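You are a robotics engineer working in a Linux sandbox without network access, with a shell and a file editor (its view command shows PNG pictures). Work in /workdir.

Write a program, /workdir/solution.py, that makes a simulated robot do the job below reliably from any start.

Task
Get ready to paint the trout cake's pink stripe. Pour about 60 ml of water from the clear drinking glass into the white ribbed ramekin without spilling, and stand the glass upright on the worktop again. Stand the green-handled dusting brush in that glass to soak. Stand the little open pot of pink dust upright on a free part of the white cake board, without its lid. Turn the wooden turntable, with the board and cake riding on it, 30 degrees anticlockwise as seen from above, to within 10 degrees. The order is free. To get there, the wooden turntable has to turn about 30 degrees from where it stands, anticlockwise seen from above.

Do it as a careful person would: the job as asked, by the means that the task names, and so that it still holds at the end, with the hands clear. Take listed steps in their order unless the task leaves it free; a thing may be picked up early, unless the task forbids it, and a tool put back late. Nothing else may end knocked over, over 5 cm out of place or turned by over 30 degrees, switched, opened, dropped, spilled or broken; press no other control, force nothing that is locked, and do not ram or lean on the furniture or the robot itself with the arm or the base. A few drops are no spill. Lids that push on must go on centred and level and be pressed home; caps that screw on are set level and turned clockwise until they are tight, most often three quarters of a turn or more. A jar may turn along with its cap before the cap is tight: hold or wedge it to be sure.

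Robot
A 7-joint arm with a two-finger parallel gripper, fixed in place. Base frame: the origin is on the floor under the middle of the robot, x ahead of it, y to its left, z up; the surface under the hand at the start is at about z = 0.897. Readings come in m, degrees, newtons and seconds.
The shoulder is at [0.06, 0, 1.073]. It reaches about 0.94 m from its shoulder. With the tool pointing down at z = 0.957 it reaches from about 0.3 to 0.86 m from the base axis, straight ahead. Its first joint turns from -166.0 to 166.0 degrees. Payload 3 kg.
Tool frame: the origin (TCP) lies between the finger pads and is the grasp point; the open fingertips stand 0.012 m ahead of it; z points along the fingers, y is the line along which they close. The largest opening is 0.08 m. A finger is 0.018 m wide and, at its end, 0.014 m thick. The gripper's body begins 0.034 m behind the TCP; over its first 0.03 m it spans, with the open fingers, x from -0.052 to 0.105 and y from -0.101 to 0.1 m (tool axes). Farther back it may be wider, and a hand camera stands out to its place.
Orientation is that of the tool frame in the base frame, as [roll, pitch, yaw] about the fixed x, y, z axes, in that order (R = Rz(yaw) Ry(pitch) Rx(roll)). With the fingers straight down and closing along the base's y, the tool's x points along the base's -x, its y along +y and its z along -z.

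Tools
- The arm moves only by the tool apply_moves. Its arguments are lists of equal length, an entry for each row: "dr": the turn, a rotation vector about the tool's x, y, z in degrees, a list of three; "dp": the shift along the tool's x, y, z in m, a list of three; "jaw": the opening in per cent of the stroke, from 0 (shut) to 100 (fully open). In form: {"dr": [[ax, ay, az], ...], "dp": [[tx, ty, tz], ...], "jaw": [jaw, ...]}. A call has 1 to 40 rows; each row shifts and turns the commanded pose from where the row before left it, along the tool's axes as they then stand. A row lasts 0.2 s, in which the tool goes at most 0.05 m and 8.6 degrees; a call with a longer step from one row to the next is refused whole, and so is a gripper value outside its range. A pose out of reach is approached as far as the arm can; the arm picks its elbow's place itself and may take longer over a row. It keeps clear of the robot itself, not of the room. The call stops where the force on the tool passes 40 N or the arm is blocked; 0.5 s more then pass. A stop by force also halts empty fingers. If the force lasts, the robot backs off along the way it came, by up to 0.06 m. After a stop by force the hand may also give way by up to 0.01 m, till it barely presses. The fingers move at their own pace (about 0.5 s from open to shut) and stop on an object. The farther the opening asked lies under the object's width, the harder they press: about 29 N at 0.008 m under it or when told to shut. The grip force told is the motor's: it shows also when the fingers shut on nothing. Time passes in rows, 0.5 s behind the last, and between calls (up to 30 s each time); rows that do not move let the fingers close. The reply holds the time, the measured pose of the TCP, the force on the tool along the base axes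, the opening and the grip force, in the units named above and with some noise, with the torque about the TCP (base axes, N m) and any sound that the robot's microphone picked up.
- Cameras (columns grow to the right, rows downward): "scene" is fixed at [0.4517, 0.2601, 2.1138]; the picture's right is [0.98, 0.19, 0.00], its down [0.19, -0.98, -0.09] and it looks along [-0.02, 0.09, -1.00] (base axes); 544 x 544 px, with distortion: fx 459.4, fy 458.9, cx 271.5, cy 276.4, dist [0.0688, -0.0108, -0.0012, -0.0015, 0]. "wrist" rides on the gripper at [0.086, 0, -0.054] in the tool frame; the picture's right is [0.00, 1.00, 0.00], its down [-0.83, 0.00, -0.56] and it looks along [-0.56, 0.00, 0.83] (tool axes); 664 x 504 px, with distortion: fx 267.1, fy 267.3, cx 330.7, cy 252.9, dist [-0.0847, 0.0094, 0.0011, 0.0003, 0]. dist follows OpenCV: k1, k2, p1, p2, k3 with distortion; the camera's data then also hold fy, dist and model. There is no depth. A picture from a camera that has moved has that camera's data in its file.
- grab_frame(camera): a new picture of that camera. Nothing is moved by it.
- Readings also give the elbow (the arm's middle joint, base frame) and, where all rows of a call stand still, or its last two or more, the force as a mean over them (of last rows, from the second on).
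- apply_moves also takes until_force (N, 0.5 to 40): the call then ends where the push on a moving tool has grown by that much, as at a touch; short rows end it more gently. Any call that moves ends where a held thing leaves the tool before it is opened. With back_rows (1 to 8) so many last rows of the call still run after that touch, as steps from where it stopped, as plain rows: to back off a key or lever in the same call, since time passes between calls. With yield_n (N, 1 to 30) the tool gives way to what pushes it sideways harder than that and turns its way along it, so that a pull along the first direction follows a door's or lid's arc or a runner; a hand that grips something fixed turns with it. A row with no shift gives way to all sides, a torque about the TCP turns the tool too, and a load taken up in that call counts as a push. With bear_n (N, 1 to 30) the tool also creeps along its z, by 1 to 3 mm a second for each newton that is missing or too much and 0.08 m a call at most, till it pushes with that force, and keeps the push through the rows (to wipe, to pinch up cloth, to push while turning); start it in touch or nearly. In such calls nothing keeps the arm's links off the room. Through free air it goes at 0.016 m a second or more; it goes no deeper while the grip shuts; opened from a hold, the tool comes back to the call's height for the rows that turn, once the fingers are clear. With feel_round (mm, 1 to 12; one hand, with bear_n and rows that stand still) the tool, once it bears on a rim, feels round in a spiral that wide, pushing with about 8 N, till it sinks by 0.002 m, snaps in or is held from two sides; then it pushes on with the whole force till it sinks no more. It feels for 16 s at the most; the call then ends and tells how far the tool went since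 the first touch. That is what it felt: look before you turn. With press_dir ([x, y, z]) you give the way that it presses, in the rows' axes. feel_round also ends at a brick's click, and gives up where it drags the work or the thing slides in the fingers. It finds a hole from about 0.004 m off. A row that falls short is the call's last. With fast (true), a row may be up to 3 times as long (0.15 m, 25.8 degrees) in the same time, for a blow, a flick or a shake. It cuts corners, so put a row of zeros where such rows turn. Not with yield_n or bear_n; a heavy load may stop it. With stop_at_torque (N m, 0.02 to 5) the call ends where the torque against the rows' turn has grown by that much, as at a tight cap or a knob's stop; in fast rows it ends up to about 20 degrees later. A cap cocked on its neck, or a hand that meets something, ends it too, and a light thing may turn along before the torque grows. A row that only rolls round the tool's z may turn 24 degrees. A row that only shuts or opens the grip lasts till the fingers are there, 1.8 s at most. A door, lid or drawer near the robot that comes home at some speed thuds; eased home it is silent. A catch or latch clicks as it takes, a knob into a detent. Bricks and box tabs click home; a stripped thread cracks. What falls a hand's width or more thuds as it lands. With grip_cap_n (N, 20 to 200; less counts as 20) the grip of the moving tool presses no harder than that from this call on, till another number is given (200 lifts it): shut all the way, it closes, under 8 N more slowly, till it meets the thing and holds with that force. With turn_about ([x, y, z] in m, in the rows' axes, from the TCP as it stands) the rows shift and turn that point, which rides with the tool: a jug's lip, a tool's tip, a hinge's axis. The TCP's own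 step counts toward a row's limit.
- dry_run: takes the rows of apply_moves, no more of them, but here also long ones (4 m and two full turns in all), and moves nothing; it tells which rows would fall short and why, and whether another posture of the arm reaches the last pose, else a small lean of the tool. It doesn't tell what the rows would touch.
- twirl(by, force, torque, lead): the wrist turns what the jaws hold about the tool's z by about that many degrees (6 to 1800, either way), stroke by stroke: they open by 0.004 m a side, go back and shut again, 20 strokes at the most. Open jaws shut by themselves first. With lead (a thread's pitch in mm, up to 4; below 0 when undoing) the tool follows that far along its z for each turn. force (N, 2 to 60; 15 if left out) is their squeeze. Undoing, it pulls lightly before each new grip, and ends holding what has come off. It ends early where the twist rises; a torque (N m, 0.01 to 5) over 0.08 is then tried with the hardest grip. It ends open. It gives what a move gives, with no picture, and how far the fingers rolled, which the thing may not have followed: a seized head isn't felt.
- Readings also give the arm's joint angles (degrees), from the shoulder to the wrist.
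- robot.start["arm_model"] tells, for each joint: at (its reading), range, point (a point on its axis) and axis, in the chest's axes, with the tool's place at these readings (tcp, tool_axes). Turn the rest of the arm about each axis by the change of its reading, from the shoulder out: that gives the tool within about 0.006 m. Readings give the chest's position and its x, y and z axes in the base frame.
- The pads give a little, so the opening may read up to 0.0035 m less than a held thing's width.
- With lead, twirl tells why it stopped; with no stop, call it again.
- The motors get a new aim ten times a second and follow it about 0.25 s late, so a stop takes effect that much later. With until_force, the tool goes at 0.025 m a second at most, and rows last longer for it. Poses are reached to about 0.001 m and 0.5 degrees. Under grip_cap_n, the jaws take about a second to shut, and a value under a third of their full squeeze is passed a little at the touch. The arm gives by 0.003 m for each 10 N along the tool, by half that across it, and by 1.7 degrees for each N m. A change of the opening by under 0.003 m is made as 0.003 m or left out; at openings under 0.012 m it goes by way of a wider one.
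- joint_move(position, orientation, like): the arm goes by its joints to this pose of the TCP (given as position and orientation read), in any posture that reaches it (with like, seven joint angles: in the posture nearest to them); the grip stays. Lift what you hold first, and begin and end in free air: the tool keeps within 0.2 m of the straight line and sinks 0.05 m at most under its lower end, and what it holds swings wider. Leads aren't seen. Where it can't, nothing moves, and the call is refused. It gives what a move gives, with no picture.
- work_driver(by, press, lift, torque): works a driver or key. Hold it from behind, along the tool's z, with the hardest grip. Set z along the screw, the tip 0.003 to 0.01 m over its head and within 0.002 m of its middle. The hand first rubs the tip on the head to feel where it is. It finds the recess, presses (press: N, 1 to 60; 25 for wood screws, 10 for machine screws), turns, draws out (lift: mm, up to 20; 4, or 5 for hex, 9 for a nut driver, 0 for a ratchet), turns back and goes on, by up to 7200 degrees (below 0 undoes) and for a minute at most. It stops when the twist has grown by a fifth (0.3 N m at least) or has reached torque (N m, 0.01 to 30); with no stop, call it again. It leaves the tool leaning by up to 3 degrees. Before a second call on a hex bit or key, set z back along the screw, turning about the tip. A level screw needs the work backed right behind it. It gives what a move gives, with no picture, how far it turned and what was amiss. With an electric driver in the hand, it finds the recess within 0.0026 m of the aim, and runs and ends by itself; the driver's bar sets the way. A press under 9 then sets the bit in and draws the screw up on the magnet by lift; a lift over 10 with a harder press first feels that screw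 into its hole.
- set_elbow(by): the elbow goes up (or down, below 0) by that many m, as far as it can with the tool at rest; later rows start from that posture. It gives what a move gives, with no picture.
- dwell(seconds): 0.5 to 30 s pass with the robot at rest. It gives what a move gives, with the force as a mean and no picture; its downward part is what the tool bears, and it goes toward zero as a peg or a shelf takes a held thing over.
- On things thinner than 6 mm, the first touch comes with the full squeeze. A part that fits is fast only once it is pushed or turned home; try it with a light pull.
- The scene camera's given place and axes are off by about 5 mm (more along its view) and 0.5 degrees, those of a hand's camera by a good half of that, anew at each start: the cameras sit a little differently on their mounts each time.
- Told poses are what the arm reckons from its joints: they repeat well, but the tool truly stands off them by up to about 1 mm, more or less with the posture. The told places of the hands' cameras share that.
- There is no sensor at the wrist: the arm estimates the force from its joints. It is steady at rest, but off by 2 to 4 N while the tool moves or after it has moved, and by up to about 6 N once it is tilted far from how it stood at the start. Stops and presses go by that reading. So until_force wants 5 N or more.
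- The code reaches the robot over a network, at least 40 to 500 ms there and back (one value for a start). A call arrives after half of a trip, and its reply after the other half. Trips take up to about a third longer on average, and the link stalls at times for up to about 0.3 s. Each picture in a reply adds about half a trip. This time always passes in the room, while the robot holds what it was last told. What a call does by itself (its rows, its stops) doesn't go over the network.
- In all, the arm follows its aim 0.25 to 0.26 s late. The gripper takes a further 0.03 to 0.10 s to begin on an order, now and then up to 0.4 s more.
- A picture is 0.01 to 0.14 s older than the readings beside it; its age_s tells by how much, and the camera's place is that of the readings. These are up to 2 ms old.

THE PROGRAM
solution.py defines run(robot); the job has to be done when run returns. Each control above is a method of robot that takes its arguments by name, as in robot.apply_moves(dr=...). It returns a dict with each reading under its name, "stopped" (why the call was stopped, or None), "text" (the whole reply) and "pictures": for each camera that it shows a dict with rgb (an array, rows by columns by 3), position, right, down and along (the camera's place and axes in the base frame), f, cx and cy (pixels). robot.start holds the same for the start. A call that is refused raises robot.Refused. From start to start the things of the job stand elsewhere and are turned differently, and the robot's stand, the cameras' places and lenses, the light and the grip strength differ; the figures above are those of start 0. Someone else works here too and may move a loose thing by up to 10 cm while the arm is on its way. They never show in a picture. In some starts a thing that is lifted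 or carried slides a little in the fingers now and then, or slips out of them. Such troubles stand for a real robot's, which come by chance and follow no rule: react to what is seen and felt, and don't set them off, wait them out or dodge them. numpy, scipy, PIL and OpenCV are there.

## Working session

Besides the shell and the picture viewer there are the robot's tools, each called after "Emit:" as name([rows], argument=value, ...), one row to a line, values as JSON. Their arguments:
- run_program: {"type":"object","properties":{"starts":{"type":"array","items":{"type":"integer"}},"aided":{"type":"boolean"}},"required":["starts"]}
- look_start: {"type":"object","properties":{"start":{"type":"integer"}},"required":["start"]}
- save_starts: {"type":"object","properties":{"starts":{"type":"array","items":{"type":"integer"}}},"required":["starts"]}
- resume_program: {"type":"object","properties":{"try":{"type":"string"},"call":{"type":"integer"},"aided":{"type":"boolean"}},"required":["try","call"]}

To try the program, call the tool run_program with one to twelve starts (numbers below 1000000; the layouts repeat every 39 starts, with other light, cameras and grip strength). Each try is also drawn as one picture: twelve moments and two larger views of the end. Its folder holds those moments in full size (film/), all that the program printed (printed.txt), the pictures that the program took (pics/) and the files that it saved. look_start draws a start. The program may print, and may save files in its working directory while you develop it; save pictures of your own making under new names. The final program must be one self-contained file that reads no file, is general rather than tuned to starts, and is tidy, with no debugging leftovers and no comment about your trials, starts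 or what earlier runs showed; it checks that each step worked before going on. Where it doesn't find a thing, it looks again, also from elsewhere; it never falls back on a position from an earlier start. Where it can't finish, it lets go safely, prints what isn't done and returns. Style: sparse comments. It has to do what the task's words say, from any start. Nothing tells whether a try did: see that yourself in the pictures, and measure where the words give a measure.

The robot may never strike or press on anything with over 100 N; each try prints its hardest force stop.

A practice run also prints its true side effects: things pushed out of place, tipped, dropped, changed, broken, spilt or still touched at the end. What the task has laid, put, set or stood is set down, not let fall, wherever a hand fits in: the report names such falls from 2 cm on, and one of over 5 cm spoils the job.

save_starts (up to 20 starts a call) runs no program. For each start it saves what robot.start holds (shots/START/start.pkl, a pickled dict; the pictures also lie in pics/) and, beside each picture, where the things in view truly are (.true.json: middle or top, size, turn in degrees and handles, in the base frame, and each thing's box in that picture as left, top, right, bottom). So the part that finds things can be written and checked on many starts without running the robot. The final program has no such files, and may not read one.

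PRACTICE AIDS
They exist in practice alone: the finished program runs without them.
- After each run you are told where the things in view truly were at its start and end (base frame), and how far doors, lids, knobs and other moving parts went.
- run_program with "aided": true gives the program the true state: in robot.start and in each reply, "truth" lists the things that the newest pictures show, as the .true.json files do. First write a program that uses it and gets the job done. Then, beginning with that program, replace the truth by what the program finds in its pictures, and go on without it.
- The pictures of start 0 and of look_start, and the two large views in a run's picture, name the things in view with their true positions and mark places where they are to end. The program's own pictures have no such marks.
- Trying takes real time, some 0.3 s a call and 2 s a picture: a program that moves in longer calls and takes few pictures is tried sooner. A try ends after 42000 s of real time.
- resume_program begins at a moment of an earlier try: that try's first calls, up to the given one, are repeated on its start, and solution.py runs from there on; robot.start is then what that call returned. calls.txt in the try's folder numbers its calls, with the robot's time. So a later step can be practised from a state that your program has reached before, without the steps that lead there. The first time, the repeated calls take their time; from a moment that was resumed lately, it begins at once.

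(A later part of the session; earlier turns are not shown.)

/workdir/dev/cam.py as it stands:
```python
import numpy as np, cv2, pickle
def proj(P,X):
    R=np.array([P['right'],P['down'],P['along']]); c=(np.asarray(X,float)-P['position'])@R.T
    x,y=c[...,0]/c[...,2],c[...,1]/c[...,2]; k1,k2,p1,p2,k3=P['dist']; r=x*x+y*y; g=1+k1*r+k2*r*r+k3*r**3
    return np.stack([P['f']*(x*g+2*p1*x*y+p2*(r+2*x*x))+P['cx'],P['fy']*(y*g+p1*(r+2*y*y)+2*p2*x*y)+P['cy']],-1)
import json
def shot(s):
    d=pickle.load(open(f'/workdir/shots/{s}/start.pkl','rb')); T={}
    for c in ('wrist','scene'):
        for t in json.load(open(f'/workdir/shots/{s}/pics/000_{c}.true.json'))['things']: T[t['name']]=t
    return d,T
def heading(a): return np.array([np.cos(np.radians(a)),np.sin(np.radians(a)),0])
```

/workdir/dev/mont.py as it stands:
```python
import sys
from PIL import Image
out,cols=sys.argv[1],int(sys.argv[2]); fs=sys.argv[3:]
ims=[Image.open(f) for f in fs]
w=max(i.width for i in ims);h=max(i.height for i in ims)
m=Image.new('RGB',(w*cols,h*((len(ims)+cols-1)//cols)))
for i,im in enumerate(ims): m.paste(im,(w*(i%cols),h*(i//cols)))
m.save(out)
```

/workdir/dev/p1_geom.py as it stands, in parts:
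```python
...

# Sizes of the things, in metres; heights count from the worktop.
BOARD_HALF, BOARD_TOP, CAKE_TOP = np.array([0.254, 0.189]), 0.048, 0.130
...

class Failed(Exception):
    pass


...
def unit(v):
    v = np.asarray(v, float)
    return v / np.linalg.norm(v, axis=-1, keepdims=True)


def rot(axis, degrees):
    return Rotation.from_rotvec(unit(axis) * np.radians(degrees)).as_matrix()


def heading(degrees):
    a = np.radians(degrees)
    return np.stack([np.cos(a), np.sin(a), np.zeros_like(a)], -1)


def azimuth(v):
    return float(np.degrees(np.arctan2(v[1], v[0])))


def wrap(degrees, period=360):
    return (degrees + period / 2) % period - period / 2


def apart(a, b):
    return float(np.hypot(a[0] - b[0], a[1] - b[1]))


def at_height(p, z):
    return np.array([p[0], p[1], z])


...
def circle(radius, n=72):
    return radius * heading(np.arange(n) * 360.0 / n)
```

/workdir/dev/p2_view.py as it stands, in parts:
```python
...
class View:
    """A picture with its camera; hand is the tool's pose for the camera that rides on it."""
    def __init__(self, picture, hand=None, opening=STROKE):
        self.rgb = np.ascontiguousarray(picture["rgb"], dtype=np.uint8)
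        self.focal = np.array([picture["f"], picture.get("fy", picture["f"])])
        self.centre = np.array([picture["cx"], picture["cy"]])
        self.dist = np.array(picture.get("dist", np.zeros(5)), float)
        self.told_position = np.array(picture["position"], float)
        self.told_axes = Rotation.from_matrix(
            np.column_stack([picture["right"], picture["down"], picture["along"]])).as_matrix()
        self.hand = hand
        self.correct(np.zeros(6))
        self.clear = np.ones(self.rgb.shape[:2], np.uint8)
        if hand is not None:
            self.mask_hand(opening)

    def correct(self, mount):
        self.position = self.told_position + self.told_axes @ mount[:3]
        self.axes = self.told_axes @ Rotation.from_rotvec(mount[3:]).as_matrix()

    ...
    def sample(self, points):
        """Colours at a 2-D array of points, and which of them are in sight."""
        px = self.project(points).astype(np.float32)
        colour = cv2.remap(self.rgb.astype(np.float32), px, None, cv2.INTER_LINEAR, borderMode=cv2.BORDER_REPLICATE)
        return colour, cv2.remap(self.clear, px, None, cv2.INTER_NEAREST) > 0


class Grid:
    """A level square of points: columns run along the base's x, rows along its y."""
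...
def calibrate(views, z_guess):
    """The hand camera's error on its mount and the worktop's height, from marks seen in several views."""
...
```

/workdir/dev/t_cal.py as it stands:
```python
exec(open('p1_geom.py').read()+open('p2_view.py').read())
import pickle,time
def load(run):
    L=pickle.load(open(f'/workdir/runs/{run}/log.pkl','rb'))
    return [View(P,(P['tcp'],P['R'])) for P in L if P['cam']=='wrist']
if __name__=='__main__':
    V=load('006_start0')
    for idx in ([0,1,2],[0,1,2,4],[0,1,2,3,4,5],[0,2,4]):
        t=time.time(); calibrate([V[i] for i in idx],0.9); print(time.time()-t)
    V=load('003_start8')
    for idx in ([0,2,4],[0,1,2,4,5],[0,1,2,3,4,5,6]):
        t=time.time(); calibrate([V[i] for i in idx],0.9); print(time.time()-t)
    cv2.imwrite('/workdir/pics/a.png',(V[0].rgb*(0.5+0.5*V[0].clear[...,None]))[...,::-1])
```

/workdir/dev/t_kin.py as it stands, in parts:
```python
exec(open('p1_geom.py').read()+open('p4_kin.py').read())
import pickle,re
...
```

```bash
cd /workdir/dev && python3 - <<'E'
s=open('p1_geom.py').read()
a=s.index('# Sizes of the things'); b=s.index('class Failed')
s=s[:a]+'''TURN_DEGREES = 30.0
POUR_ML = 60.0
ROUGH_WORKTOP_Z = 0.9

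# Sizes of the things, in metres; heights count from the worktop.
BOARD_HALF, BOARD_TOP = np.array([0.254, 0.189]), 0.048
CLUTTER_TOP, CAKE_TOP, CAKE_BEYOND_STRIPE = 0.078, 0.130, 0.075
WOOD_R, WOOD_TOP = 0.207, 0.036
GLASS_R, GLASS_FOOT_R, GLASS_RIM_R, GLASS_H = 0.034, 0.029, 0.0329, 0.0755
GLASS_INNER_R, GLASS_TAPER, GLASS_DEPTH = 0.0321, 0.072, 0.065
RAMEKIN_R, RAMEKIN_RIM_R, RAMEKIN_H = 0.045, 0.0422, 0.046
POT_R, POT_H, DUST_H = 0.0145, 0.028, 0.014
BRUSH_HANDLE, BRUSH_FERRULE, BRUSH_HEAD, BRUSH_AXIS_H = 0.128, 0.043, 0.075, 0.007
BRUSH_GRIP = 0.052

FINGERTIP, STROKE = 0.012, 0.08
CAMERA_PLACE, CAMERA_AXIS = np.array([0.086, 0.0, -0.054]), np.array([-0.56, 0.0, 0.83])


'''+s[b:]
s+='''def best_fit(score, centre, spread, first=1500, rounds=12):
    """Maximises a score that takes many parameter rows at once; returns the best row and its score."""
    rng = np.random.default_rng(0)
    centre, spread = np.asarray(centre, float), np.asarray(spread, float)
    rows = np.vstack([centre, centre + spread * rng.uniform(-1, 1, (first, len(centre)))])
    for _ in range(rounds):
        elite = rows[np.argsort(-score(rows))[:24]]
        a, b, c = rng.integers(0, [[6], [24], [24]], (3, 200))
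        rows = np.vstack([elite, elite[a] + rng.uniform(0.1, 1, (200, 1)) * (elite[b] - elite[c])])
        rows = np.clip(rows, centre - spread, centre + spread)
    scores = score(rows)
    return rows[np.argmax(scores)], float(scores.max())


'''
open('p1_geom.py','w').write(s)
s=open('p2_view.py').read()
s=s.replace('''        self.rgb = np.ascontiguousarray(picture["rgb"], dtype=np.uint8)
''','''        rgb = np.array(picture["rgb"], np.float32)
        light = rgb.min(-1)
        white = rgb[light >= np.percentile(light, 92)].mean(0)
        self.rgb = rgb * (200 / np.maximum(white, 1))
''').replace("self.rgb.astype(np.float32), px","self.rgb, px")
open('p2_view.py','w').write(s)
E
cat > p3_find.py <<'E'
# ---------------------------------------------------------------- finding things

def lightness(colour):
    return np.log(colour.mean(-1) + 10)


def tint(colour, more, less):
    return np.log((colour[..., "rgb".index(more)] + 8) / (colour[..., "rgb".index(less)] + 8))


def is_pink(colour):
    return (tint(colour, "r", "g") > 0.42) & (tint(colour, "b", "g") > 0.07)


def is_green(colour):
    return (tint(colour, "g", "r") > 0.17) & (tint(colour, "g", "b") > 0.02) & (colour[..., 0] < 110)


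def dark_line(inner, line, outer):
    return np.clip((np.minimum(inner, outer) - line) / 0.2, -0.3, 1)


def bright_line(inner, line, outer):
    return dark_line(-inner, -line, -outer)


def step_down(inner, outer):
    return np.clip((inner - outer) / 0.25, -0.3, 1)


def blobs(mask, grid, least_area):
    labels, count = ndimage.label(mask)
    areas = np.bincount(labels.ravel()) * grid.step ** 2
    return [grid.points[labels == i] for i in range(1, count + 1) if areas[i] >= least_area]


def outline_score(views, outlines, feature, vote, counts=True):
    """Mean vote along parallel outlines, each an array of candidates by points."""
    total = seen_total = 0
    for view in views:
        colours, seen = zip(*map(view.sample, outlines))
        seen = np.all(seen, 0) & counts
        total = total + (vote(*map(feature, colours)) * seen).sum(1)
        seen_total = seen_total + seen.sum(1)
    return total / np.maximum(seen_total, 0.5 * len(views) * outlines[0].shape[1])


def find_ring(views, near, half, radii, vote):
    """The best level ring around a point, at that point's height, and its score."""
    step = 0.002 if half > 0.2 else 0.001
    grid = Grid(near, half + radii[-1], step)
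    size = grid.points.shape[:2]
    total, seen_total = np.zeros(size, np.float32), np.zeros(size, np.float32)

    def moved(image, offset):
        return cv2.warpAffine(image, np.array([[1, 0, -offset[0] / step], [0, 1, -offset[1] / step]]), size)

    for view in views:
        colour, seen = view.sample(grid.points)
        light, seen = lightness(colour), seen.astype(np.float32)
        for way in circle(1, 36):
            counts = moved(seen, radii[-1] * way)
            total += counts * vote(*[moved(light, r * way) for r in radii])
            seen_total += counts
    rough = grid.points[np.unravel_index(np.argmax(total / (seen_total + 18)), size)]
    views = [v for v in views if v.sample((rough + circle(radii[1]))[None])[1].mean() > 0.4] or views

    def score(rows):
        centres = np.column_stack([rows, np.full(len(rows), near[2])])[:, None]
        return outline_score(views, [centres + circle(r) for r in radii], lightness, vote)

    found, quality = best_fit(score, rough[:2], [0.003, 0.003], first=200, rounds=3)
    return at_height(found, near[2]), quality


def find_glass(views, near, half, z):
    """The middle of the glass's rim."""
    rim, quality = find_ring(views, at_height(near, z + GLASS_H), half, GLASS_RIM_R + np.array([-0.0025, 0, 0.0025]), dark_line)
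    DBG("glass", rim, quality)
    return rim if quality > 0.25 else None


def find_ramekin(views, near, half, z):
    """The middle of the ramekin's rim."""
    rim, quality = find_ring(views, at_height(near, z + RAMEKIN_H), half, RAMEKIN_RIM_R + np.array([-0.0055, 0, 0.0045]), bright_line)
    DBG("ramekin", rim, quality)
    return rim if quality > 0.4 else None


def pink_spots(view, near, half, z):
    grid = Grid(at_height(near, z + DUST_H), half, 0.002 if half > 0.2 else 0.0007)
    colour, seen = view.sample(grid.points)
    spots = []
    for blob in blobs(is_pink(cv2.GaussianBlur(colour, (0, 0), 0.7)) & seen, grid, 1.2e-4):
        centre, radius = cv2.minEnclosingCircle((blob[:, :2] * 1000).astype(np.float32))
        centre = at_height(np.array(centre) / 1000, z + DUST_H)
        if 7 < radius < 24 and view.sample((centre + circle(POT_R, 12))[None])[1].all():
            spots.append(centre)
    return spots


def find_pot(views, near, half, z):
    """The top of the dust in the pink pot; its height tells it from the dusty lid and the cake."""
    spots = [(view, spot) for view in views for spot in pink_spots(view, near, half, z)]
    meetings = []
    for i, (one, a) in enumerate(spots):
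        for other, b in spots[:i]:
            slopes = [(p - v.position) / (p - v.position)[2] for v, p in ((one, a), (other, b))]
            parallax = slopes[0] - slopes[1]
            if one is not other and parallax @ parallax > 0.03:
                rise = (b - a) @ parallax / (parallax @ parallax)
                if -0.022 < rise < 0.1 and np.linalg.norm(a - b + rise * parallax) < 0.005:
                    meetings.append(a + rise * slopes[0])
    best, most = None, 0
    for point in meetings:
        group = [m for m in meetings if apart(m, point) < 0.015]
        middle = np.median(group, 0)
        if 0.006 < middle[2] - z < 0.024 and len(group) > most:
            best, most = middle, len(group)
    DBG("pot", best, most, [round(m[2] - z, 4) for m in meetings][:12])
    return None if best is None else at_height(best, z + DUST_H)


def find_brush(views, near, half, z):
    """Where the lying brush's green handle meets its ferrule, and the way to the bristles."""
    grid = Grid(at_height(near, z + BRUSH_AXIS_H), half + BRUSH_HANDLE, 0.0015 if half > 0.2 else 0.001)
    best, least = None, 1.0
    for view in views:
        colour, seen = view.sample(grid.points)
        green = is_green(cv2.GaussianBlur(colour, (0, 0), 1.0)) & seen
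        for blob in blobs(ndimage.binary_closing(green, iterations=2), grid, 3e-4):
            middle = blob.mean(0)
            axis = np.linalg.eigh(np.cov(blob.T))[1][:, 2]
            across = np.cross(Z, axis)
            length = np.ptp(blob @ axis)
            if not 0.07 < length < 0.15 or np.std(blob @ across) > 0.005:
                continue
            for way in (axis, -axis):
                neck = middle + way * np.percentile((blob - middle) @ way, 99.6)
                line = neck + np.linspace(0.003, BRUSH_HEAD - 0.005, 30)[:, None] * way
                strip, in_sight = view.sample(np.stack([line + d * across for d in (-0.002, 0, 0.002)]))
                light = lightness(strip).mean(0)
                if in_sight.mean() > 0.8 and light[:16].mean() - light[20:].mean() > 0.25 and is_green(strip).mean() < 0.2:
                    doubt = abs(length - BRUSH_HANDLE) + 0.05 * np.linalg.norm(neck - view.position)
                    if doubt < least:
                        best, least = (neck, way), doubt
    DBG("brush", best, least)
    return best


class Board:
    """The cake board's top, with maps of what stands on it once they are drawn."""

    STEP, HALF = 0.004, 0.4

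    def __init__(self, centre, yaw):
        self.centre, self.yaw = centre, yaw
        self.plan = Grid(np.zeros(3), self.HALF, self.STEP)
        self.to_cake = self.to_clutter = np.maximum(self.outside(self.world(self.plan.points)), 0)

    def world(self, local):
        return self.centre + local @ rot(Z, self.yaw).T

    def local(self, points):
        return (points - self.centre) @ rot(Z, self.yaw)

    def outside(self, points):
        """Level distance beyond the board's edge, below 0 over the board."""
        over = np.abs(self.local(points)[..., :2]) - BOARD_HALF
        return np.linalg.norm(np.maximum(over, 0), axis=-1) + np.minimum(over.max(-1), 0)

    def distances(self, points):
        """Level distances to the cake's body and to anything that isn't bare board."""
        cell = np.clip(np.rint(self.plan.cell(self.local(points))).astype(int), 0, len(self.to_cake) - 1)
        return self.to_cake[cell[..., 1], cell[..., 0]], self.to_clutter[cell[..., 1], cell[..., 0]]

    def map_cake(self, views):
        points = self.world(self.plan.points) + Z * (CAKE_TOP - BOARD_TOP - 0.015)
        pink = np.any([is_pink(colour) & seen for colour, seen in (v.sample(points) for v in views)], 0)
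        pink = ndimage.binary_opening(pink & (self.outside(points) < 0), iterations=2)
        if pink.sum() * self.STEP ** 2 > 0.008:
            self.to_cake = np.maximum(ndimage.distance_transform_edt(~pink) * self.STEP - CAKE_BEYOND_STRIPE, 0)

    def map_clutter(self, view):
        points = self.world(self.plan.points)
        colour, seen = view.sample(points)
        inside = self.outside(points) < -0.008
        light = np.where(inside & seen, colour[..., 0], 0)
        bare = seen & (np.abs(tint(colour, "g", "r")) < 0.12) & (light > 0.72 * ndimage.maximum_filter(light, 15))
        bare &= light > 0.55 * light.max()
        self.to_clutter = ndimage.distance_transform_edt(bare | ~inside) * self.STEP


def fit_board(views, centre, yaw, spread):
    """The middle of the board's top and its turn, from its four edges."""
    along = np.linspace(-0.95, 0.95, 24)
    sides = [(np.array(n), np.array(t)) for n, t in (((1, 0), (0, 1)), ((-1, 0), (0, 1)), ((0, 1), (1, 0)), ((0, -1), (1, 0)))]
    edge = np.vstack([(n + along[:, None] * t) * BOARD_HALF for n, t in sides])
    outward = np.repeat([n for n, _ in sides], len(along), 0)

    def outline(rows, offset):
        u, v = (edge + offset * outward).T
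        middle = np.column_stack([rows[:, :2], np.full(len(rows), centre[2])])
        return middle[:, None] + u[:, None] * heading(rows[:, 2:]) + v[:, None] * heading(rows[:, 2:] + 90)

    pose = [centre[0], centre[1], yaw]
    for gap in (0.02, 0.008, 0.004):
        pose, quality = best_fit(
            lambda rows: outline_score(views, [outline(rows, -gap), outline(rows, gap)],
                                       lambda colour: np.log(np.maximum(colour[..., 2], 90)), step_down),
            pose, spread, first=4000 if spread[2] > 10 else 500, rounds=6)
        spread = [gap, gap, 250 * gap]
    DBG("board", pose, quality)
    return (at_height(pose, centre[2]), float(pose[2])) if quality > 0.45 else None


def find_board(view, z):
    grid = Grid([0.3, 0, z + CAKE_TOP], 0.9, 0.004)
    colour, seen = view.sample(grid.points)
    for stripe in sorted(blobs(is_pink(colour) & seen, grid, 0.003), key=len, reverse=True)[:2]:
        found = fit_board([view], at_height(stripe.mean(0), z + BOARD_TOP), 0.0, [0.13, 0.13, 100])
        if found:
            return Board(*found)
    return None


def find_pivot(views, board):
    """The middle of the turntable's top, from the arc of wood that shows beside the board."""
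    z = board.centre[2] - BOARD_TOP + WOOD_TOP

    def score(rows, gap):
        centres = np.column_stack([rows, np.full(len(rows), z)])[:, None]
        inner, outer = centres + circle(WOOD_R - gap, 180), centres + circle(WOOD_R + gap, 180)
        return outline_score(views, [inner, outer], lambda colour: 2 * np.minimum(tint(colour, "r", "b"), 0.7),
                             step_down, board.outside(inner) > 0.006)

    pivot, spread = board.centre[:2], 0.11
    for gap in (0.012, 0.004):
        pivot, quality = best_fit(lambda rows: score(rows, gap), pivot, [spread, spread], first=1000, rounds=4)
        spread = 0.025
    DBG("pivot", pivot, quality)
    return at_height(pivot, z) if quality > 0.15 else None


def water_depth(views, rim):
    """How far the water's surface lies below the rim of the standing glass."""
    depths = np.arange(0.006, GLASS_DEPTH - 0.002, 0.0002)
    radii = (GLASS_INNER_R - GLASS_TAPER * depths)[:, None, None]
    centres = (rim - depths[:, None] * Z)[:, None]
    scores = np.mean([outline_score(views, [centres + (radii + d) * circle(1, 180) for d in (-gap, gap)],
                                    lambda colour: tint(colour, "b", "r"), step_down)
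                      for gap in (0.0005, 0.001, 0.0016)], 0)
    DBG("depth", depths[np.argmax(scores)], scores.max())
    return float(depths[np.argmax(scores)]) if scores.max() > 0.12 else None


def fit_held_glass(view, rim, axis):
    """The middle of the rim and the axis of a glass between the fingers, given where they should be."""
    _, R = view.hand
    closing = R[:, 1]
    ahead = unit(np.cross(closing, axis))
    ring = circle(1, 90) @ np.array([ahead, np.cross(axis, ahead), axis])

    def turns(rows):
        return Rotation.from_rotvec(np.radians(rows[:, 3:4] * closing + rows[:, 4:] * ahead)).as_matrix()

    def score(rows, gap):
        centres = (rim + rows[:, :3] @ np.array([ahead, closing, axis]))[:, None]
        ways = ring @ turns(rows).transpose(0, 2, 1)
        return outline_score([view], [centres + (GLASS_RIM_R + d) * ways for d in (-gap, 0, gap)],
                             lambda colour: 0.25 * lightness(colour), dark_line)

    pose, quality = best_fit(lambda rows: score(rows, 0.0025), np.zeros(5), [0.012, 0.006, 0.014, 15, 2], first=6000, rounds=25)
    pose, _ = best_fit(lambda rows: score(rows, 0.0014), pose, [0.002, 0.002, 0.002, 4, 3], first=500, rounds=15)
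    DBG("held glass", pose, quality)
    if quality < 0.25:
        return None
    return rim + pose[:3] @ np.array([ahead, closing, axis]), turns(pose[None])[0] @ axis


E
cat > t_find.py <<'E'
import sys,time
from cam import shot
exec(''.join(open(f).read() for f in ('p1_geom.py','p2_view.py','p3_find.py')))
LAST={}
def DBG(n,*a): LAST[n]=a
for s in range(40):
    d,T=shot(s); z=T['ramekin']['foot_top_z'][0]
    S=View(d['pictures']['scene']); W=View(d['pictures']['wrist'],(np.array(d['position']),Rotation.from_euler('xyz',d['orientation'],degrees=True).as_matrix()))
    out='%2d'%s; t0=time.time()
    e=lambda p,n:'%4d'%(1000*apart(p,T[n]['centre']))
    b=find_board(S,0.9)
    if b:
        out+=' B%s %4.1f q%.2f'%(e(b.centre,'cake board'),wrap(b.yaw-T['cake board']['yaw'],180),LAST['board'][1])
        p=find_pivot([S],b); out+=' T%s q%.2f'%(e(LAST['pivot'][0],'wooden turntable'),LAST['pivot'][1])
    else: out+=' no board %s'%(LAST['board'],)
    for v in (S,W):
        out+=' |'
        find_glass([v],[0.5,-0.2],0.75,z); out+=' G%s q%.2f'%(e(LAST['glass'][0],'water glass'),LAST['glass'][1])
        find_ramekin([v],[0.5,-0.2],0.75,z); out+=' R%s q%.2f'%(e(LAST['ramekin'][0],'ramekin'),LAST['ramekin'][1])
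        r=find_brush([v],[0.5,-0.2],0.6,z)
        out+=' br%s %4.0f'%(e(r[0]-r[1]*0.028,'dusting brush'),wrap(azimuth(r[1])-90-T['dusting brush']['yaw'])) if r else ' br   -    -'
    print(out,'%.0fs'%(time.time()-t0))
E
python3 t_find.py
```

```text
 0 B  17 -1.3 q0.96 T  21 q0.44 | G 347 q0.35 R  18 q1.00 br  16    0 | G   3 q0.72 R   3 q0.48 br   4    0 3s
 1 B   8 -0.3 q0.97 T   2 q0.47 | G 149 q0.49 R   5 q0.97 br   3    0 | G   3 q0.86 R   5 q0.85 br   3   -0 2s
 2 B  16 -1.0 q0.91 T  11 q0.46 | G  12 q0.56 R  12 q0.99 br  13   -1 | G   3 q0.74 R   4 q0.50 br   6   -0 2s
 3 B   3 -0.3 q0.95 T   4 q0.45 | G   2 q0.23 R   4 q0.99 br   1    0 | G 668 q0.14 R   1 q0.50 br   -    - 2s
 4 B   3  0.6 q1.00 T   4 q0.44 | G 287 q0.14 R   5 q0.80 br   0    1 | G   5 q0.82 R   4 q0.86 br   -    - 2s
 5 B   1 -0.6 q0.95 T   4 q0.44 | G   3 q0.35 R   1 q0.93 br   3    0 | G   6 q0.81 R   7 q0.87 br   6   -1 2s
 6 B   5  0.1 q1.00 T   7 q0.43 | G   4 q0.32 R   4 q0.86 br   7    0 | G   2 q0.72 R   2 q0.00 br   2   -1 2s
 7 B   6  1.0 q1.00 T   3 q0.44 | G   7 q0.30 R   8 q0.86 br   8    1 | G 587 q0.48 R  17 q0.40 br   4   -1 2s
 8 B   9  0.3 q0.95 T  12 q0.45 | G   6 q0.61 R   8 q1.00 br   7    1 | G 550 q0.17 R   0 q0.51 br   7    0 2s
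 9 B  11 -0.5 q0.95 T   4 q0.46 | G 665 q0.16 R   8 q1.00 br   6    0 | G 714 q0.14 R   5 q0.45 br  10   -1 2s
10 B   4 -0.3 q0.95 T   3 q0.44 | G   3 q0.54 R   3 q0.86 br   2    1 | G 604 q0.13 R   5 q0.12 br   8   -1 2s
11 B   1  0.2 q0.95 T  11 q0.47 | G 669 q0.23 R   1 q0.97 br   3    0 | G 722 q0.14 R   1 q0.38 br   -    - 2s
12 B   2 -0.2 q0.95 T   4 q0.42 | G 615 q0.30 R   5 q0.96 br   6    1 | G   1 q0.53 R   5 q0.57 br   3   -1 2s
13 B   8  0.5 q0.96 T   4 q0.43 | G   7 q0.45 R   9 q0.94 br   6    1 | G   3 q0.71 R   4 q0.64 br   2   -0 2s
14 B  18  0.5 q1.00 T  12 q0.44 | G 518 q0.25 R  22 q0.68 br  19    1 | G   2 q0.41 R   4 q0.51 br   2   -1 2s
15 B   4  0.1 q0.97 T   5 q0.38 | G 459 q0.36 R   5 q0.83 br   5    0 | G 467 q0.11 R   7 q0.34 br   7   -0 2s
16 B   2  0.4 q0.96 T   7 q0.44 | G   1 q0.45 R   3 q0.98 br   2    1 | G 541 q0.16 R   7 q0.54 br   -    - 2s
17 B   7  0.9 q0.95 T   6 q0.46 | G  10 q0.51 R  14 q1.00 br  10    1 | G 531 q0.15 R   5 q0.31 br   9   -1 2s
18 B   7 -0.0 q1.00 T   7 q0.43 | G 345 q0.07 R   7 q0.82 br   5   -0 | G   4 q0.78 R  11 q0.46 br   2   -2 2s
19 B   7 -0.0 q0.99 T  10 q0.33 | G   1 q0.27 R   4 q0.82 br   2    0 | G 470 q0.33 R   2 q0.43 br   8   -0 2s
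20 B   8 -0.6 q0.96 T  14 q0.44 | G 630 q0.18 R  10 q0.78 br  13    0 | G 447 q0.64 R   9 q0.75 br   2   -1 2s
21 B   8 -0.3 q0.95 T   3 q0.44 | G   6 q0.41 R   7 q1.00 br   6    0 | G   5 q0.33 R 270 q0.00 br  10   -0 2s
22 B  21 -0.1 q0.95 T  18 q0.44 | G  13 q0.45 R  19 q1.00 br  14    1 | G   3 q0.56 R   6 q0.96 br   -    - 2s
23 B   5  1.0 q0.95 T   8 q0.43 | G   5 q0.63 R   5 q0.98 br   5    1 | G 466 q0.51 R   3 q0.54 br   7   -0 2s
24 B   7  0.6 q0.72 T   4 q0.46 | G   2 q0.56 R   6 q0.95 br   2    1 | G   0 q0.59 R 630 q0.20 br   0   -1 2s
25 no board (array([ 7.18865209e-01,  2.17933601e-02, -6.74139934e+01]), 0.7168855667114258) | G 134 q0.09 R   4 q0.98 br   9   -0 | G   5 q0.54 R   4 q0.60 br   3    0 2s
26 B   6  0.8 q0.95 T   8 q0.44 | G 189 q0.07 R  13 q1.00 br 634 -174 | G   0 q0.94 R   3 q0.82 br   2   -1 2s
27 B  11  0.4 q0.96 T  12 q0.44 | G 883 q0.17 R  11 q0.84 br   6    1 | G 544 q0.00 R   4 q0.38 br   1   -1 2s
28 B   9 -0.4 q0.90 T   8 q0.45 | G 482 q0.25 R   5 q0.94 br   5    1 | G 361 q0.42 R   3 q0.49 br   4    0 2s
29 B   5 -0.6 q0.96 T  14 q0.45 | G 114 q0.08 R   7 q0.95 br  11   -0 | G 316 q0.43 R   3 q0.78 br   4   -1 2s
30 B  13  0.7 q1.00 T  14 q0.44 | G  19 q0.47 R  18 q0.68 br  18    0 | G   4 q0.83 R   2 q0.79 br   3   -1 2s
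31 B   2  0.3 q0.96 T   5 q0.45 | G   0 q0.42 R   3 q0.99 br   1    0 | G 499 q0.40 R   4 q0.49 br   0   -0 2s
32 B   5  0.3 q0.96 T  12 q0.46 | G 501 q0.21 R   9 q1.00 br  10    1 | G 221 q0.20 R   7 q0.39 br   -    - 2s
33 B  17 -0.3 q0.97 T  19 q0.44 | G  13 q0.23 R  12 q1.00 br  16    0 | G   4 q0.49 R   6 q0.70 br   2    0 3s
34 B   4 -0.5 q0.96 T   4 q0.44 | G 612 q0.14 R   4 q0.99 br   3    1 | G   3 q0.82 R   3 q0.89 br   4    0 2s
35 B   7 -0.2 q0.96 T  10 q0.44 | G   9 q0.28 R   7 q0.96 br   6    1 | G   1 q0.92 R   4 q0.91 br   0   -0 2s
36 no board (array([  0.37783949,   0.62059255, -23.24679971]), 0.9566106796264648) | G 863 q0.12 R  13 q0.97 br   -    - | G 532 q0.34 R   7 q0.58 br   -    - 2s
37 B   8  0.2 q1.00 T   1 q0.46 | G   8 q0.19 R  11 q0.81 br   6    1 | G   2 q0.37 R   2 q0.68 br   1    0 2s
38 B   3 -0.8 q1.00 T  10 q0.46 | G   7 q0.45 R   5 q0.85 br   7   -0 | G   5 q0.79 R   5 q0.91 br   5   -0 2s
39 B   9 -0.4 q0.96 T  16 q0.45 | G  14 q0.36 R  10 q0.89 br  15    1 | G   4 q0.89 R   5 q0.77 br   1    0 2s
```

```bash
cd /workdir/dev && python3 mont.py ../pics/a.png 3 ../shots/25/pics/000_scene.png ../shots/36/pics/000_scene.png ../shots/26/pics/000_scene.png
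cat > t_col.py <<'E'
from cam import shot
exec(''.join(open(f).read() for f in ('p1_geom.py','p2_view.py','p3_find.py')))
rows=[]
for s in range(40):
    d,T=shot(s); S=View(d['pictures']['scene']); b=T['cake board']; c=np.array(b['centre'])
    p=c+heading(b['yaw'])*0.06+heading(b['yaw']+90)*-0.005+Z*0.08
    br=np.array(T['dusting brush']['centre']); tb=br+heading(T['dusting brush']['yaw'])*0.06
    col,_=S.sample(np.array([[p,br,tb]])); col=col[0]
    raw=d['pictures']['scene']['rgb'].astype(float)
    rows.append([s,tint(col[0],'r','g'),tint(col[0],'b','g'),tint(col[1],'g','r'),tint(col[1],'g','b'),col[1][0],*col[2],*(raw.mean((0,1))/S.rgb.mean((0,1))*200)])
rows=np.array(rows); np.set_printoptions(precision=2,suppress=True,linewidth=150)
print(np.percentile(rows,[0,10,50,90,100],axis=0)); print(rows[[25,36,26]])
E
python3 t_col.py
```

```text
[[  0.     0.17   0.09  -0.06  -0.    32.24 106.73  99.7   92.28 192.48 190.   185.44]
 [  3.9    0.41   0.15  -0.03   0.08  38.04 110.01 103.64  94.6  204.09 202.67 203.25]
 [ 19.5    0.61   0.23   0.28   0.14  52.98 117.94 110.84 101.25 224.62 224.12 223.83]
 [ 35.1    0.72   0.27   0.41   0.18  88.24 126.75 119.69 109.56 242.78 242.74 244.15]
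 [ 39.     0.81   0.31   0.46   0.22 156.55 137.39 128.06 120.28 254.8  254.45 254.81]]
[[ 25.     0.34   0.12   0.15   0.14  65.22 117.93 110.4  100.8  231.03 227.2  226.61]
 [ 36.     0.17   0.12  -0.05   0.05 123.18 137.39 128.06 120.28 254.8  254.45 254.81]
 [ 26.     0.53   0.19   0.    -0.   156.55 120.15 114.24 105.18 193.77 192.69 198.92]]
```

View /workdir/pics/a.png

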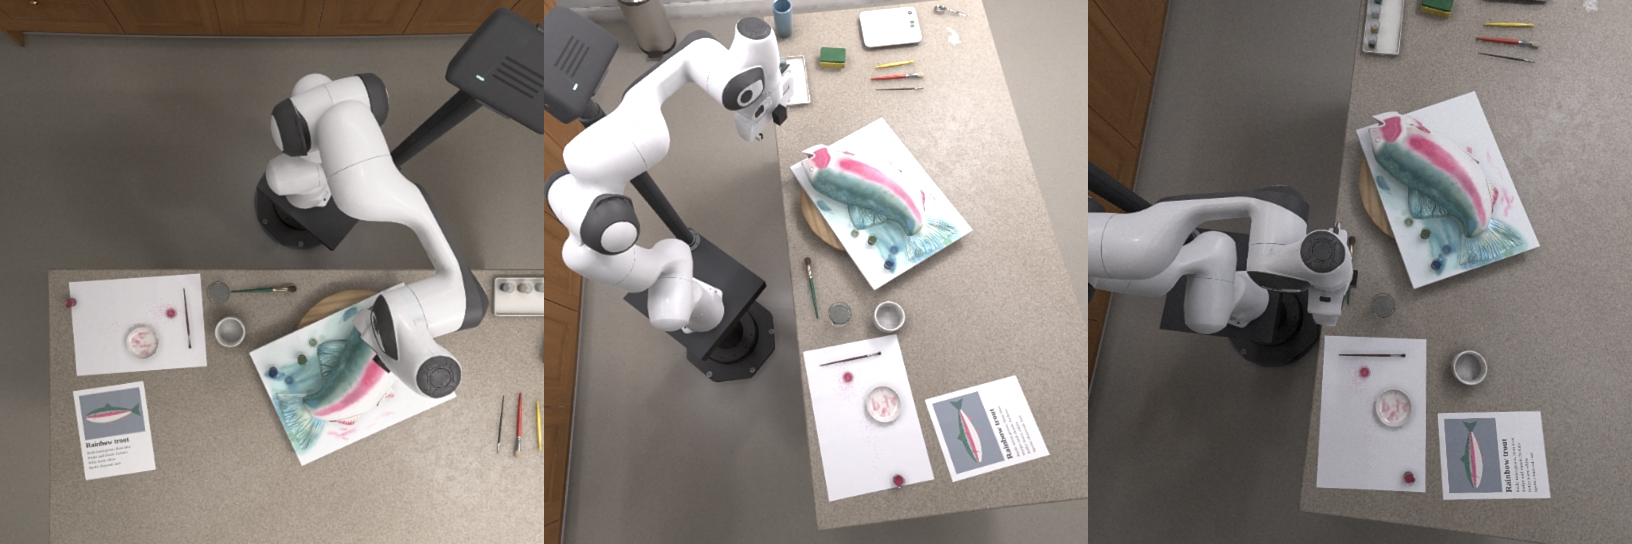

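```bash
cd /workdir/dev && cat > t_m2.py <<'E'
from t_cal import *
exec(open('p3_find.py').read())
def DBG(*a): print(*a)
np.set_printoptions(precision=4,suppress=True,linewidth=200)
L=pickle.load(open('/workdir/runs/012_start5/log.pkl','rb'))
for P in L[8:]: print(P['name'],[(t['centre'],t['tilt'],t['yaw']) for t in P['truth'] if t['name']=='water glass'])
V=load('012_start5')
m,z=calibrate(V[:4],0.9)
for v in V: v.correct(m)
neck,way=find_brush(V[8:10],[0.48,0.17],0.1,z)
ac=np.cross(Z,way)
for i in (9,10):
    out=[]
    for s in (0.002,0.01,0.02,0.03,0.04,0.05,0.06,0.08,0.1,0.12):
        w=np.arange(-0.01,0.01,0.0001); col,_=V[i].sample((neck-way*s+w[:,None]*ac)[None]); t=tint(col[0],'g','r'); out.append(np.ptp(w[t>0.12])/2*1000 if (t>0.12).any() else 0)
    print(np.round(out,2))
print(find_pot(V[:6],[0.8,-0.1],0.15,z))
g=find_glass(V[1:4],[0.56,0.07],0.15,z); water_depth(V[1:4],g)
L=pickle.load(open('/workdir/runs/006_start0/log.pkl','rb'))
V=[View(P,(P['tcp'],P['R']),0.066 if P['name'] in('full','after') else 0.08) for P in L]
m,z=calibrate(V[:5],0.9)
R0=V[6].hand[1]; c=R0.T@(np.array([0.4702,0.1274,0.9722])-V[6].hand[0]); a=R0.T@Z
for v in V[6:11]:
    v.correct(m); p,R=v.hand; fit_held_glass(v,p+R@c,R@a)
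E
python3 t_m2.py
```

```text
brush [([0.566, 0.069, 0.94], 0, 130.0)]
brush [([0.566, 0.069, 0.94], 0, 130.0)]
brush [([0.566, 0.069, 0.94], 0, 130.0)]
held [([0.567, 0.066, 0.94], 0, 132.0)]
held [([0.567, 0.066, 0.94], 0, 132.0)]
in [([0.567, 0.066, 0.94], 0, 132.0)]
out [([0.567, 0.066, 0.94], 0, 132.0)]
out [([0.567, 0.066, 0.94], 0, 132.0)]
out [([0.567, 0.066, 0.94], 0, 132.0)]
None [([0.567, 0.066, 0.94], 0, 132.0)]
DBG calib 1678 1603 0.11 [1.1 1.6 4.1] [-0.23  0.05 -0.1 ] 0.9014
brush (array([0.4596, 0.1884, 0.9084]), array([-0.6798,  0.7334, -0.    ])) 0.009142487722525494
[5.1  5.4  5.55 5.5  5.5  5.2  4.9  4.35 3.55 2.5 ]
[5.1  5.3  5.45 5.35 5.45 5.   4.25 3.65 2.55 0.5 ]
pot [ 0.8134 -0.1401  0.916 ] 6 [np.float64(0.0024), np.float64(0.0025), np.float64(0.002), np.float64(0.0121), np.float64(0.0015), np.float64(0.0007), np.float64(0.0048), np.float64(0.0166), np.float64(0.0118), np.float64(0.0166), np.float64(0.0128), np.float64(0.0164)]
[ 0.8134 -0.1401  0.9154]
glass [0.5649 0.0687 0.9769] 0.8993333887170862
depth 0.023999999999999966 0.18306763731403117
DBG calib 5257 3691 0.16 [ 4.1 -0.6 -1.6] [-0.03 -0.09  0.38] 0.8973
held glass [ 0.0006  0.0003 -0.0011 -0.8718 -0.2088] 0.6643245273166233
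held glass [-0.0002  0.0002 -0.005   6.6287 -0.5708] 0.5464117685953777
held glass [ 0.0001  0.0002 -0.0018  4.2447  3.4813] 0.5333333333333333
held glass [ -0.0005   0.0004  -0.0011 -11.156   -0.7772] 0.5203630235460069
held glass [ 0.0011  0.0002 -0.0078  8.6013  2.9681] 0.5521046532524957
```

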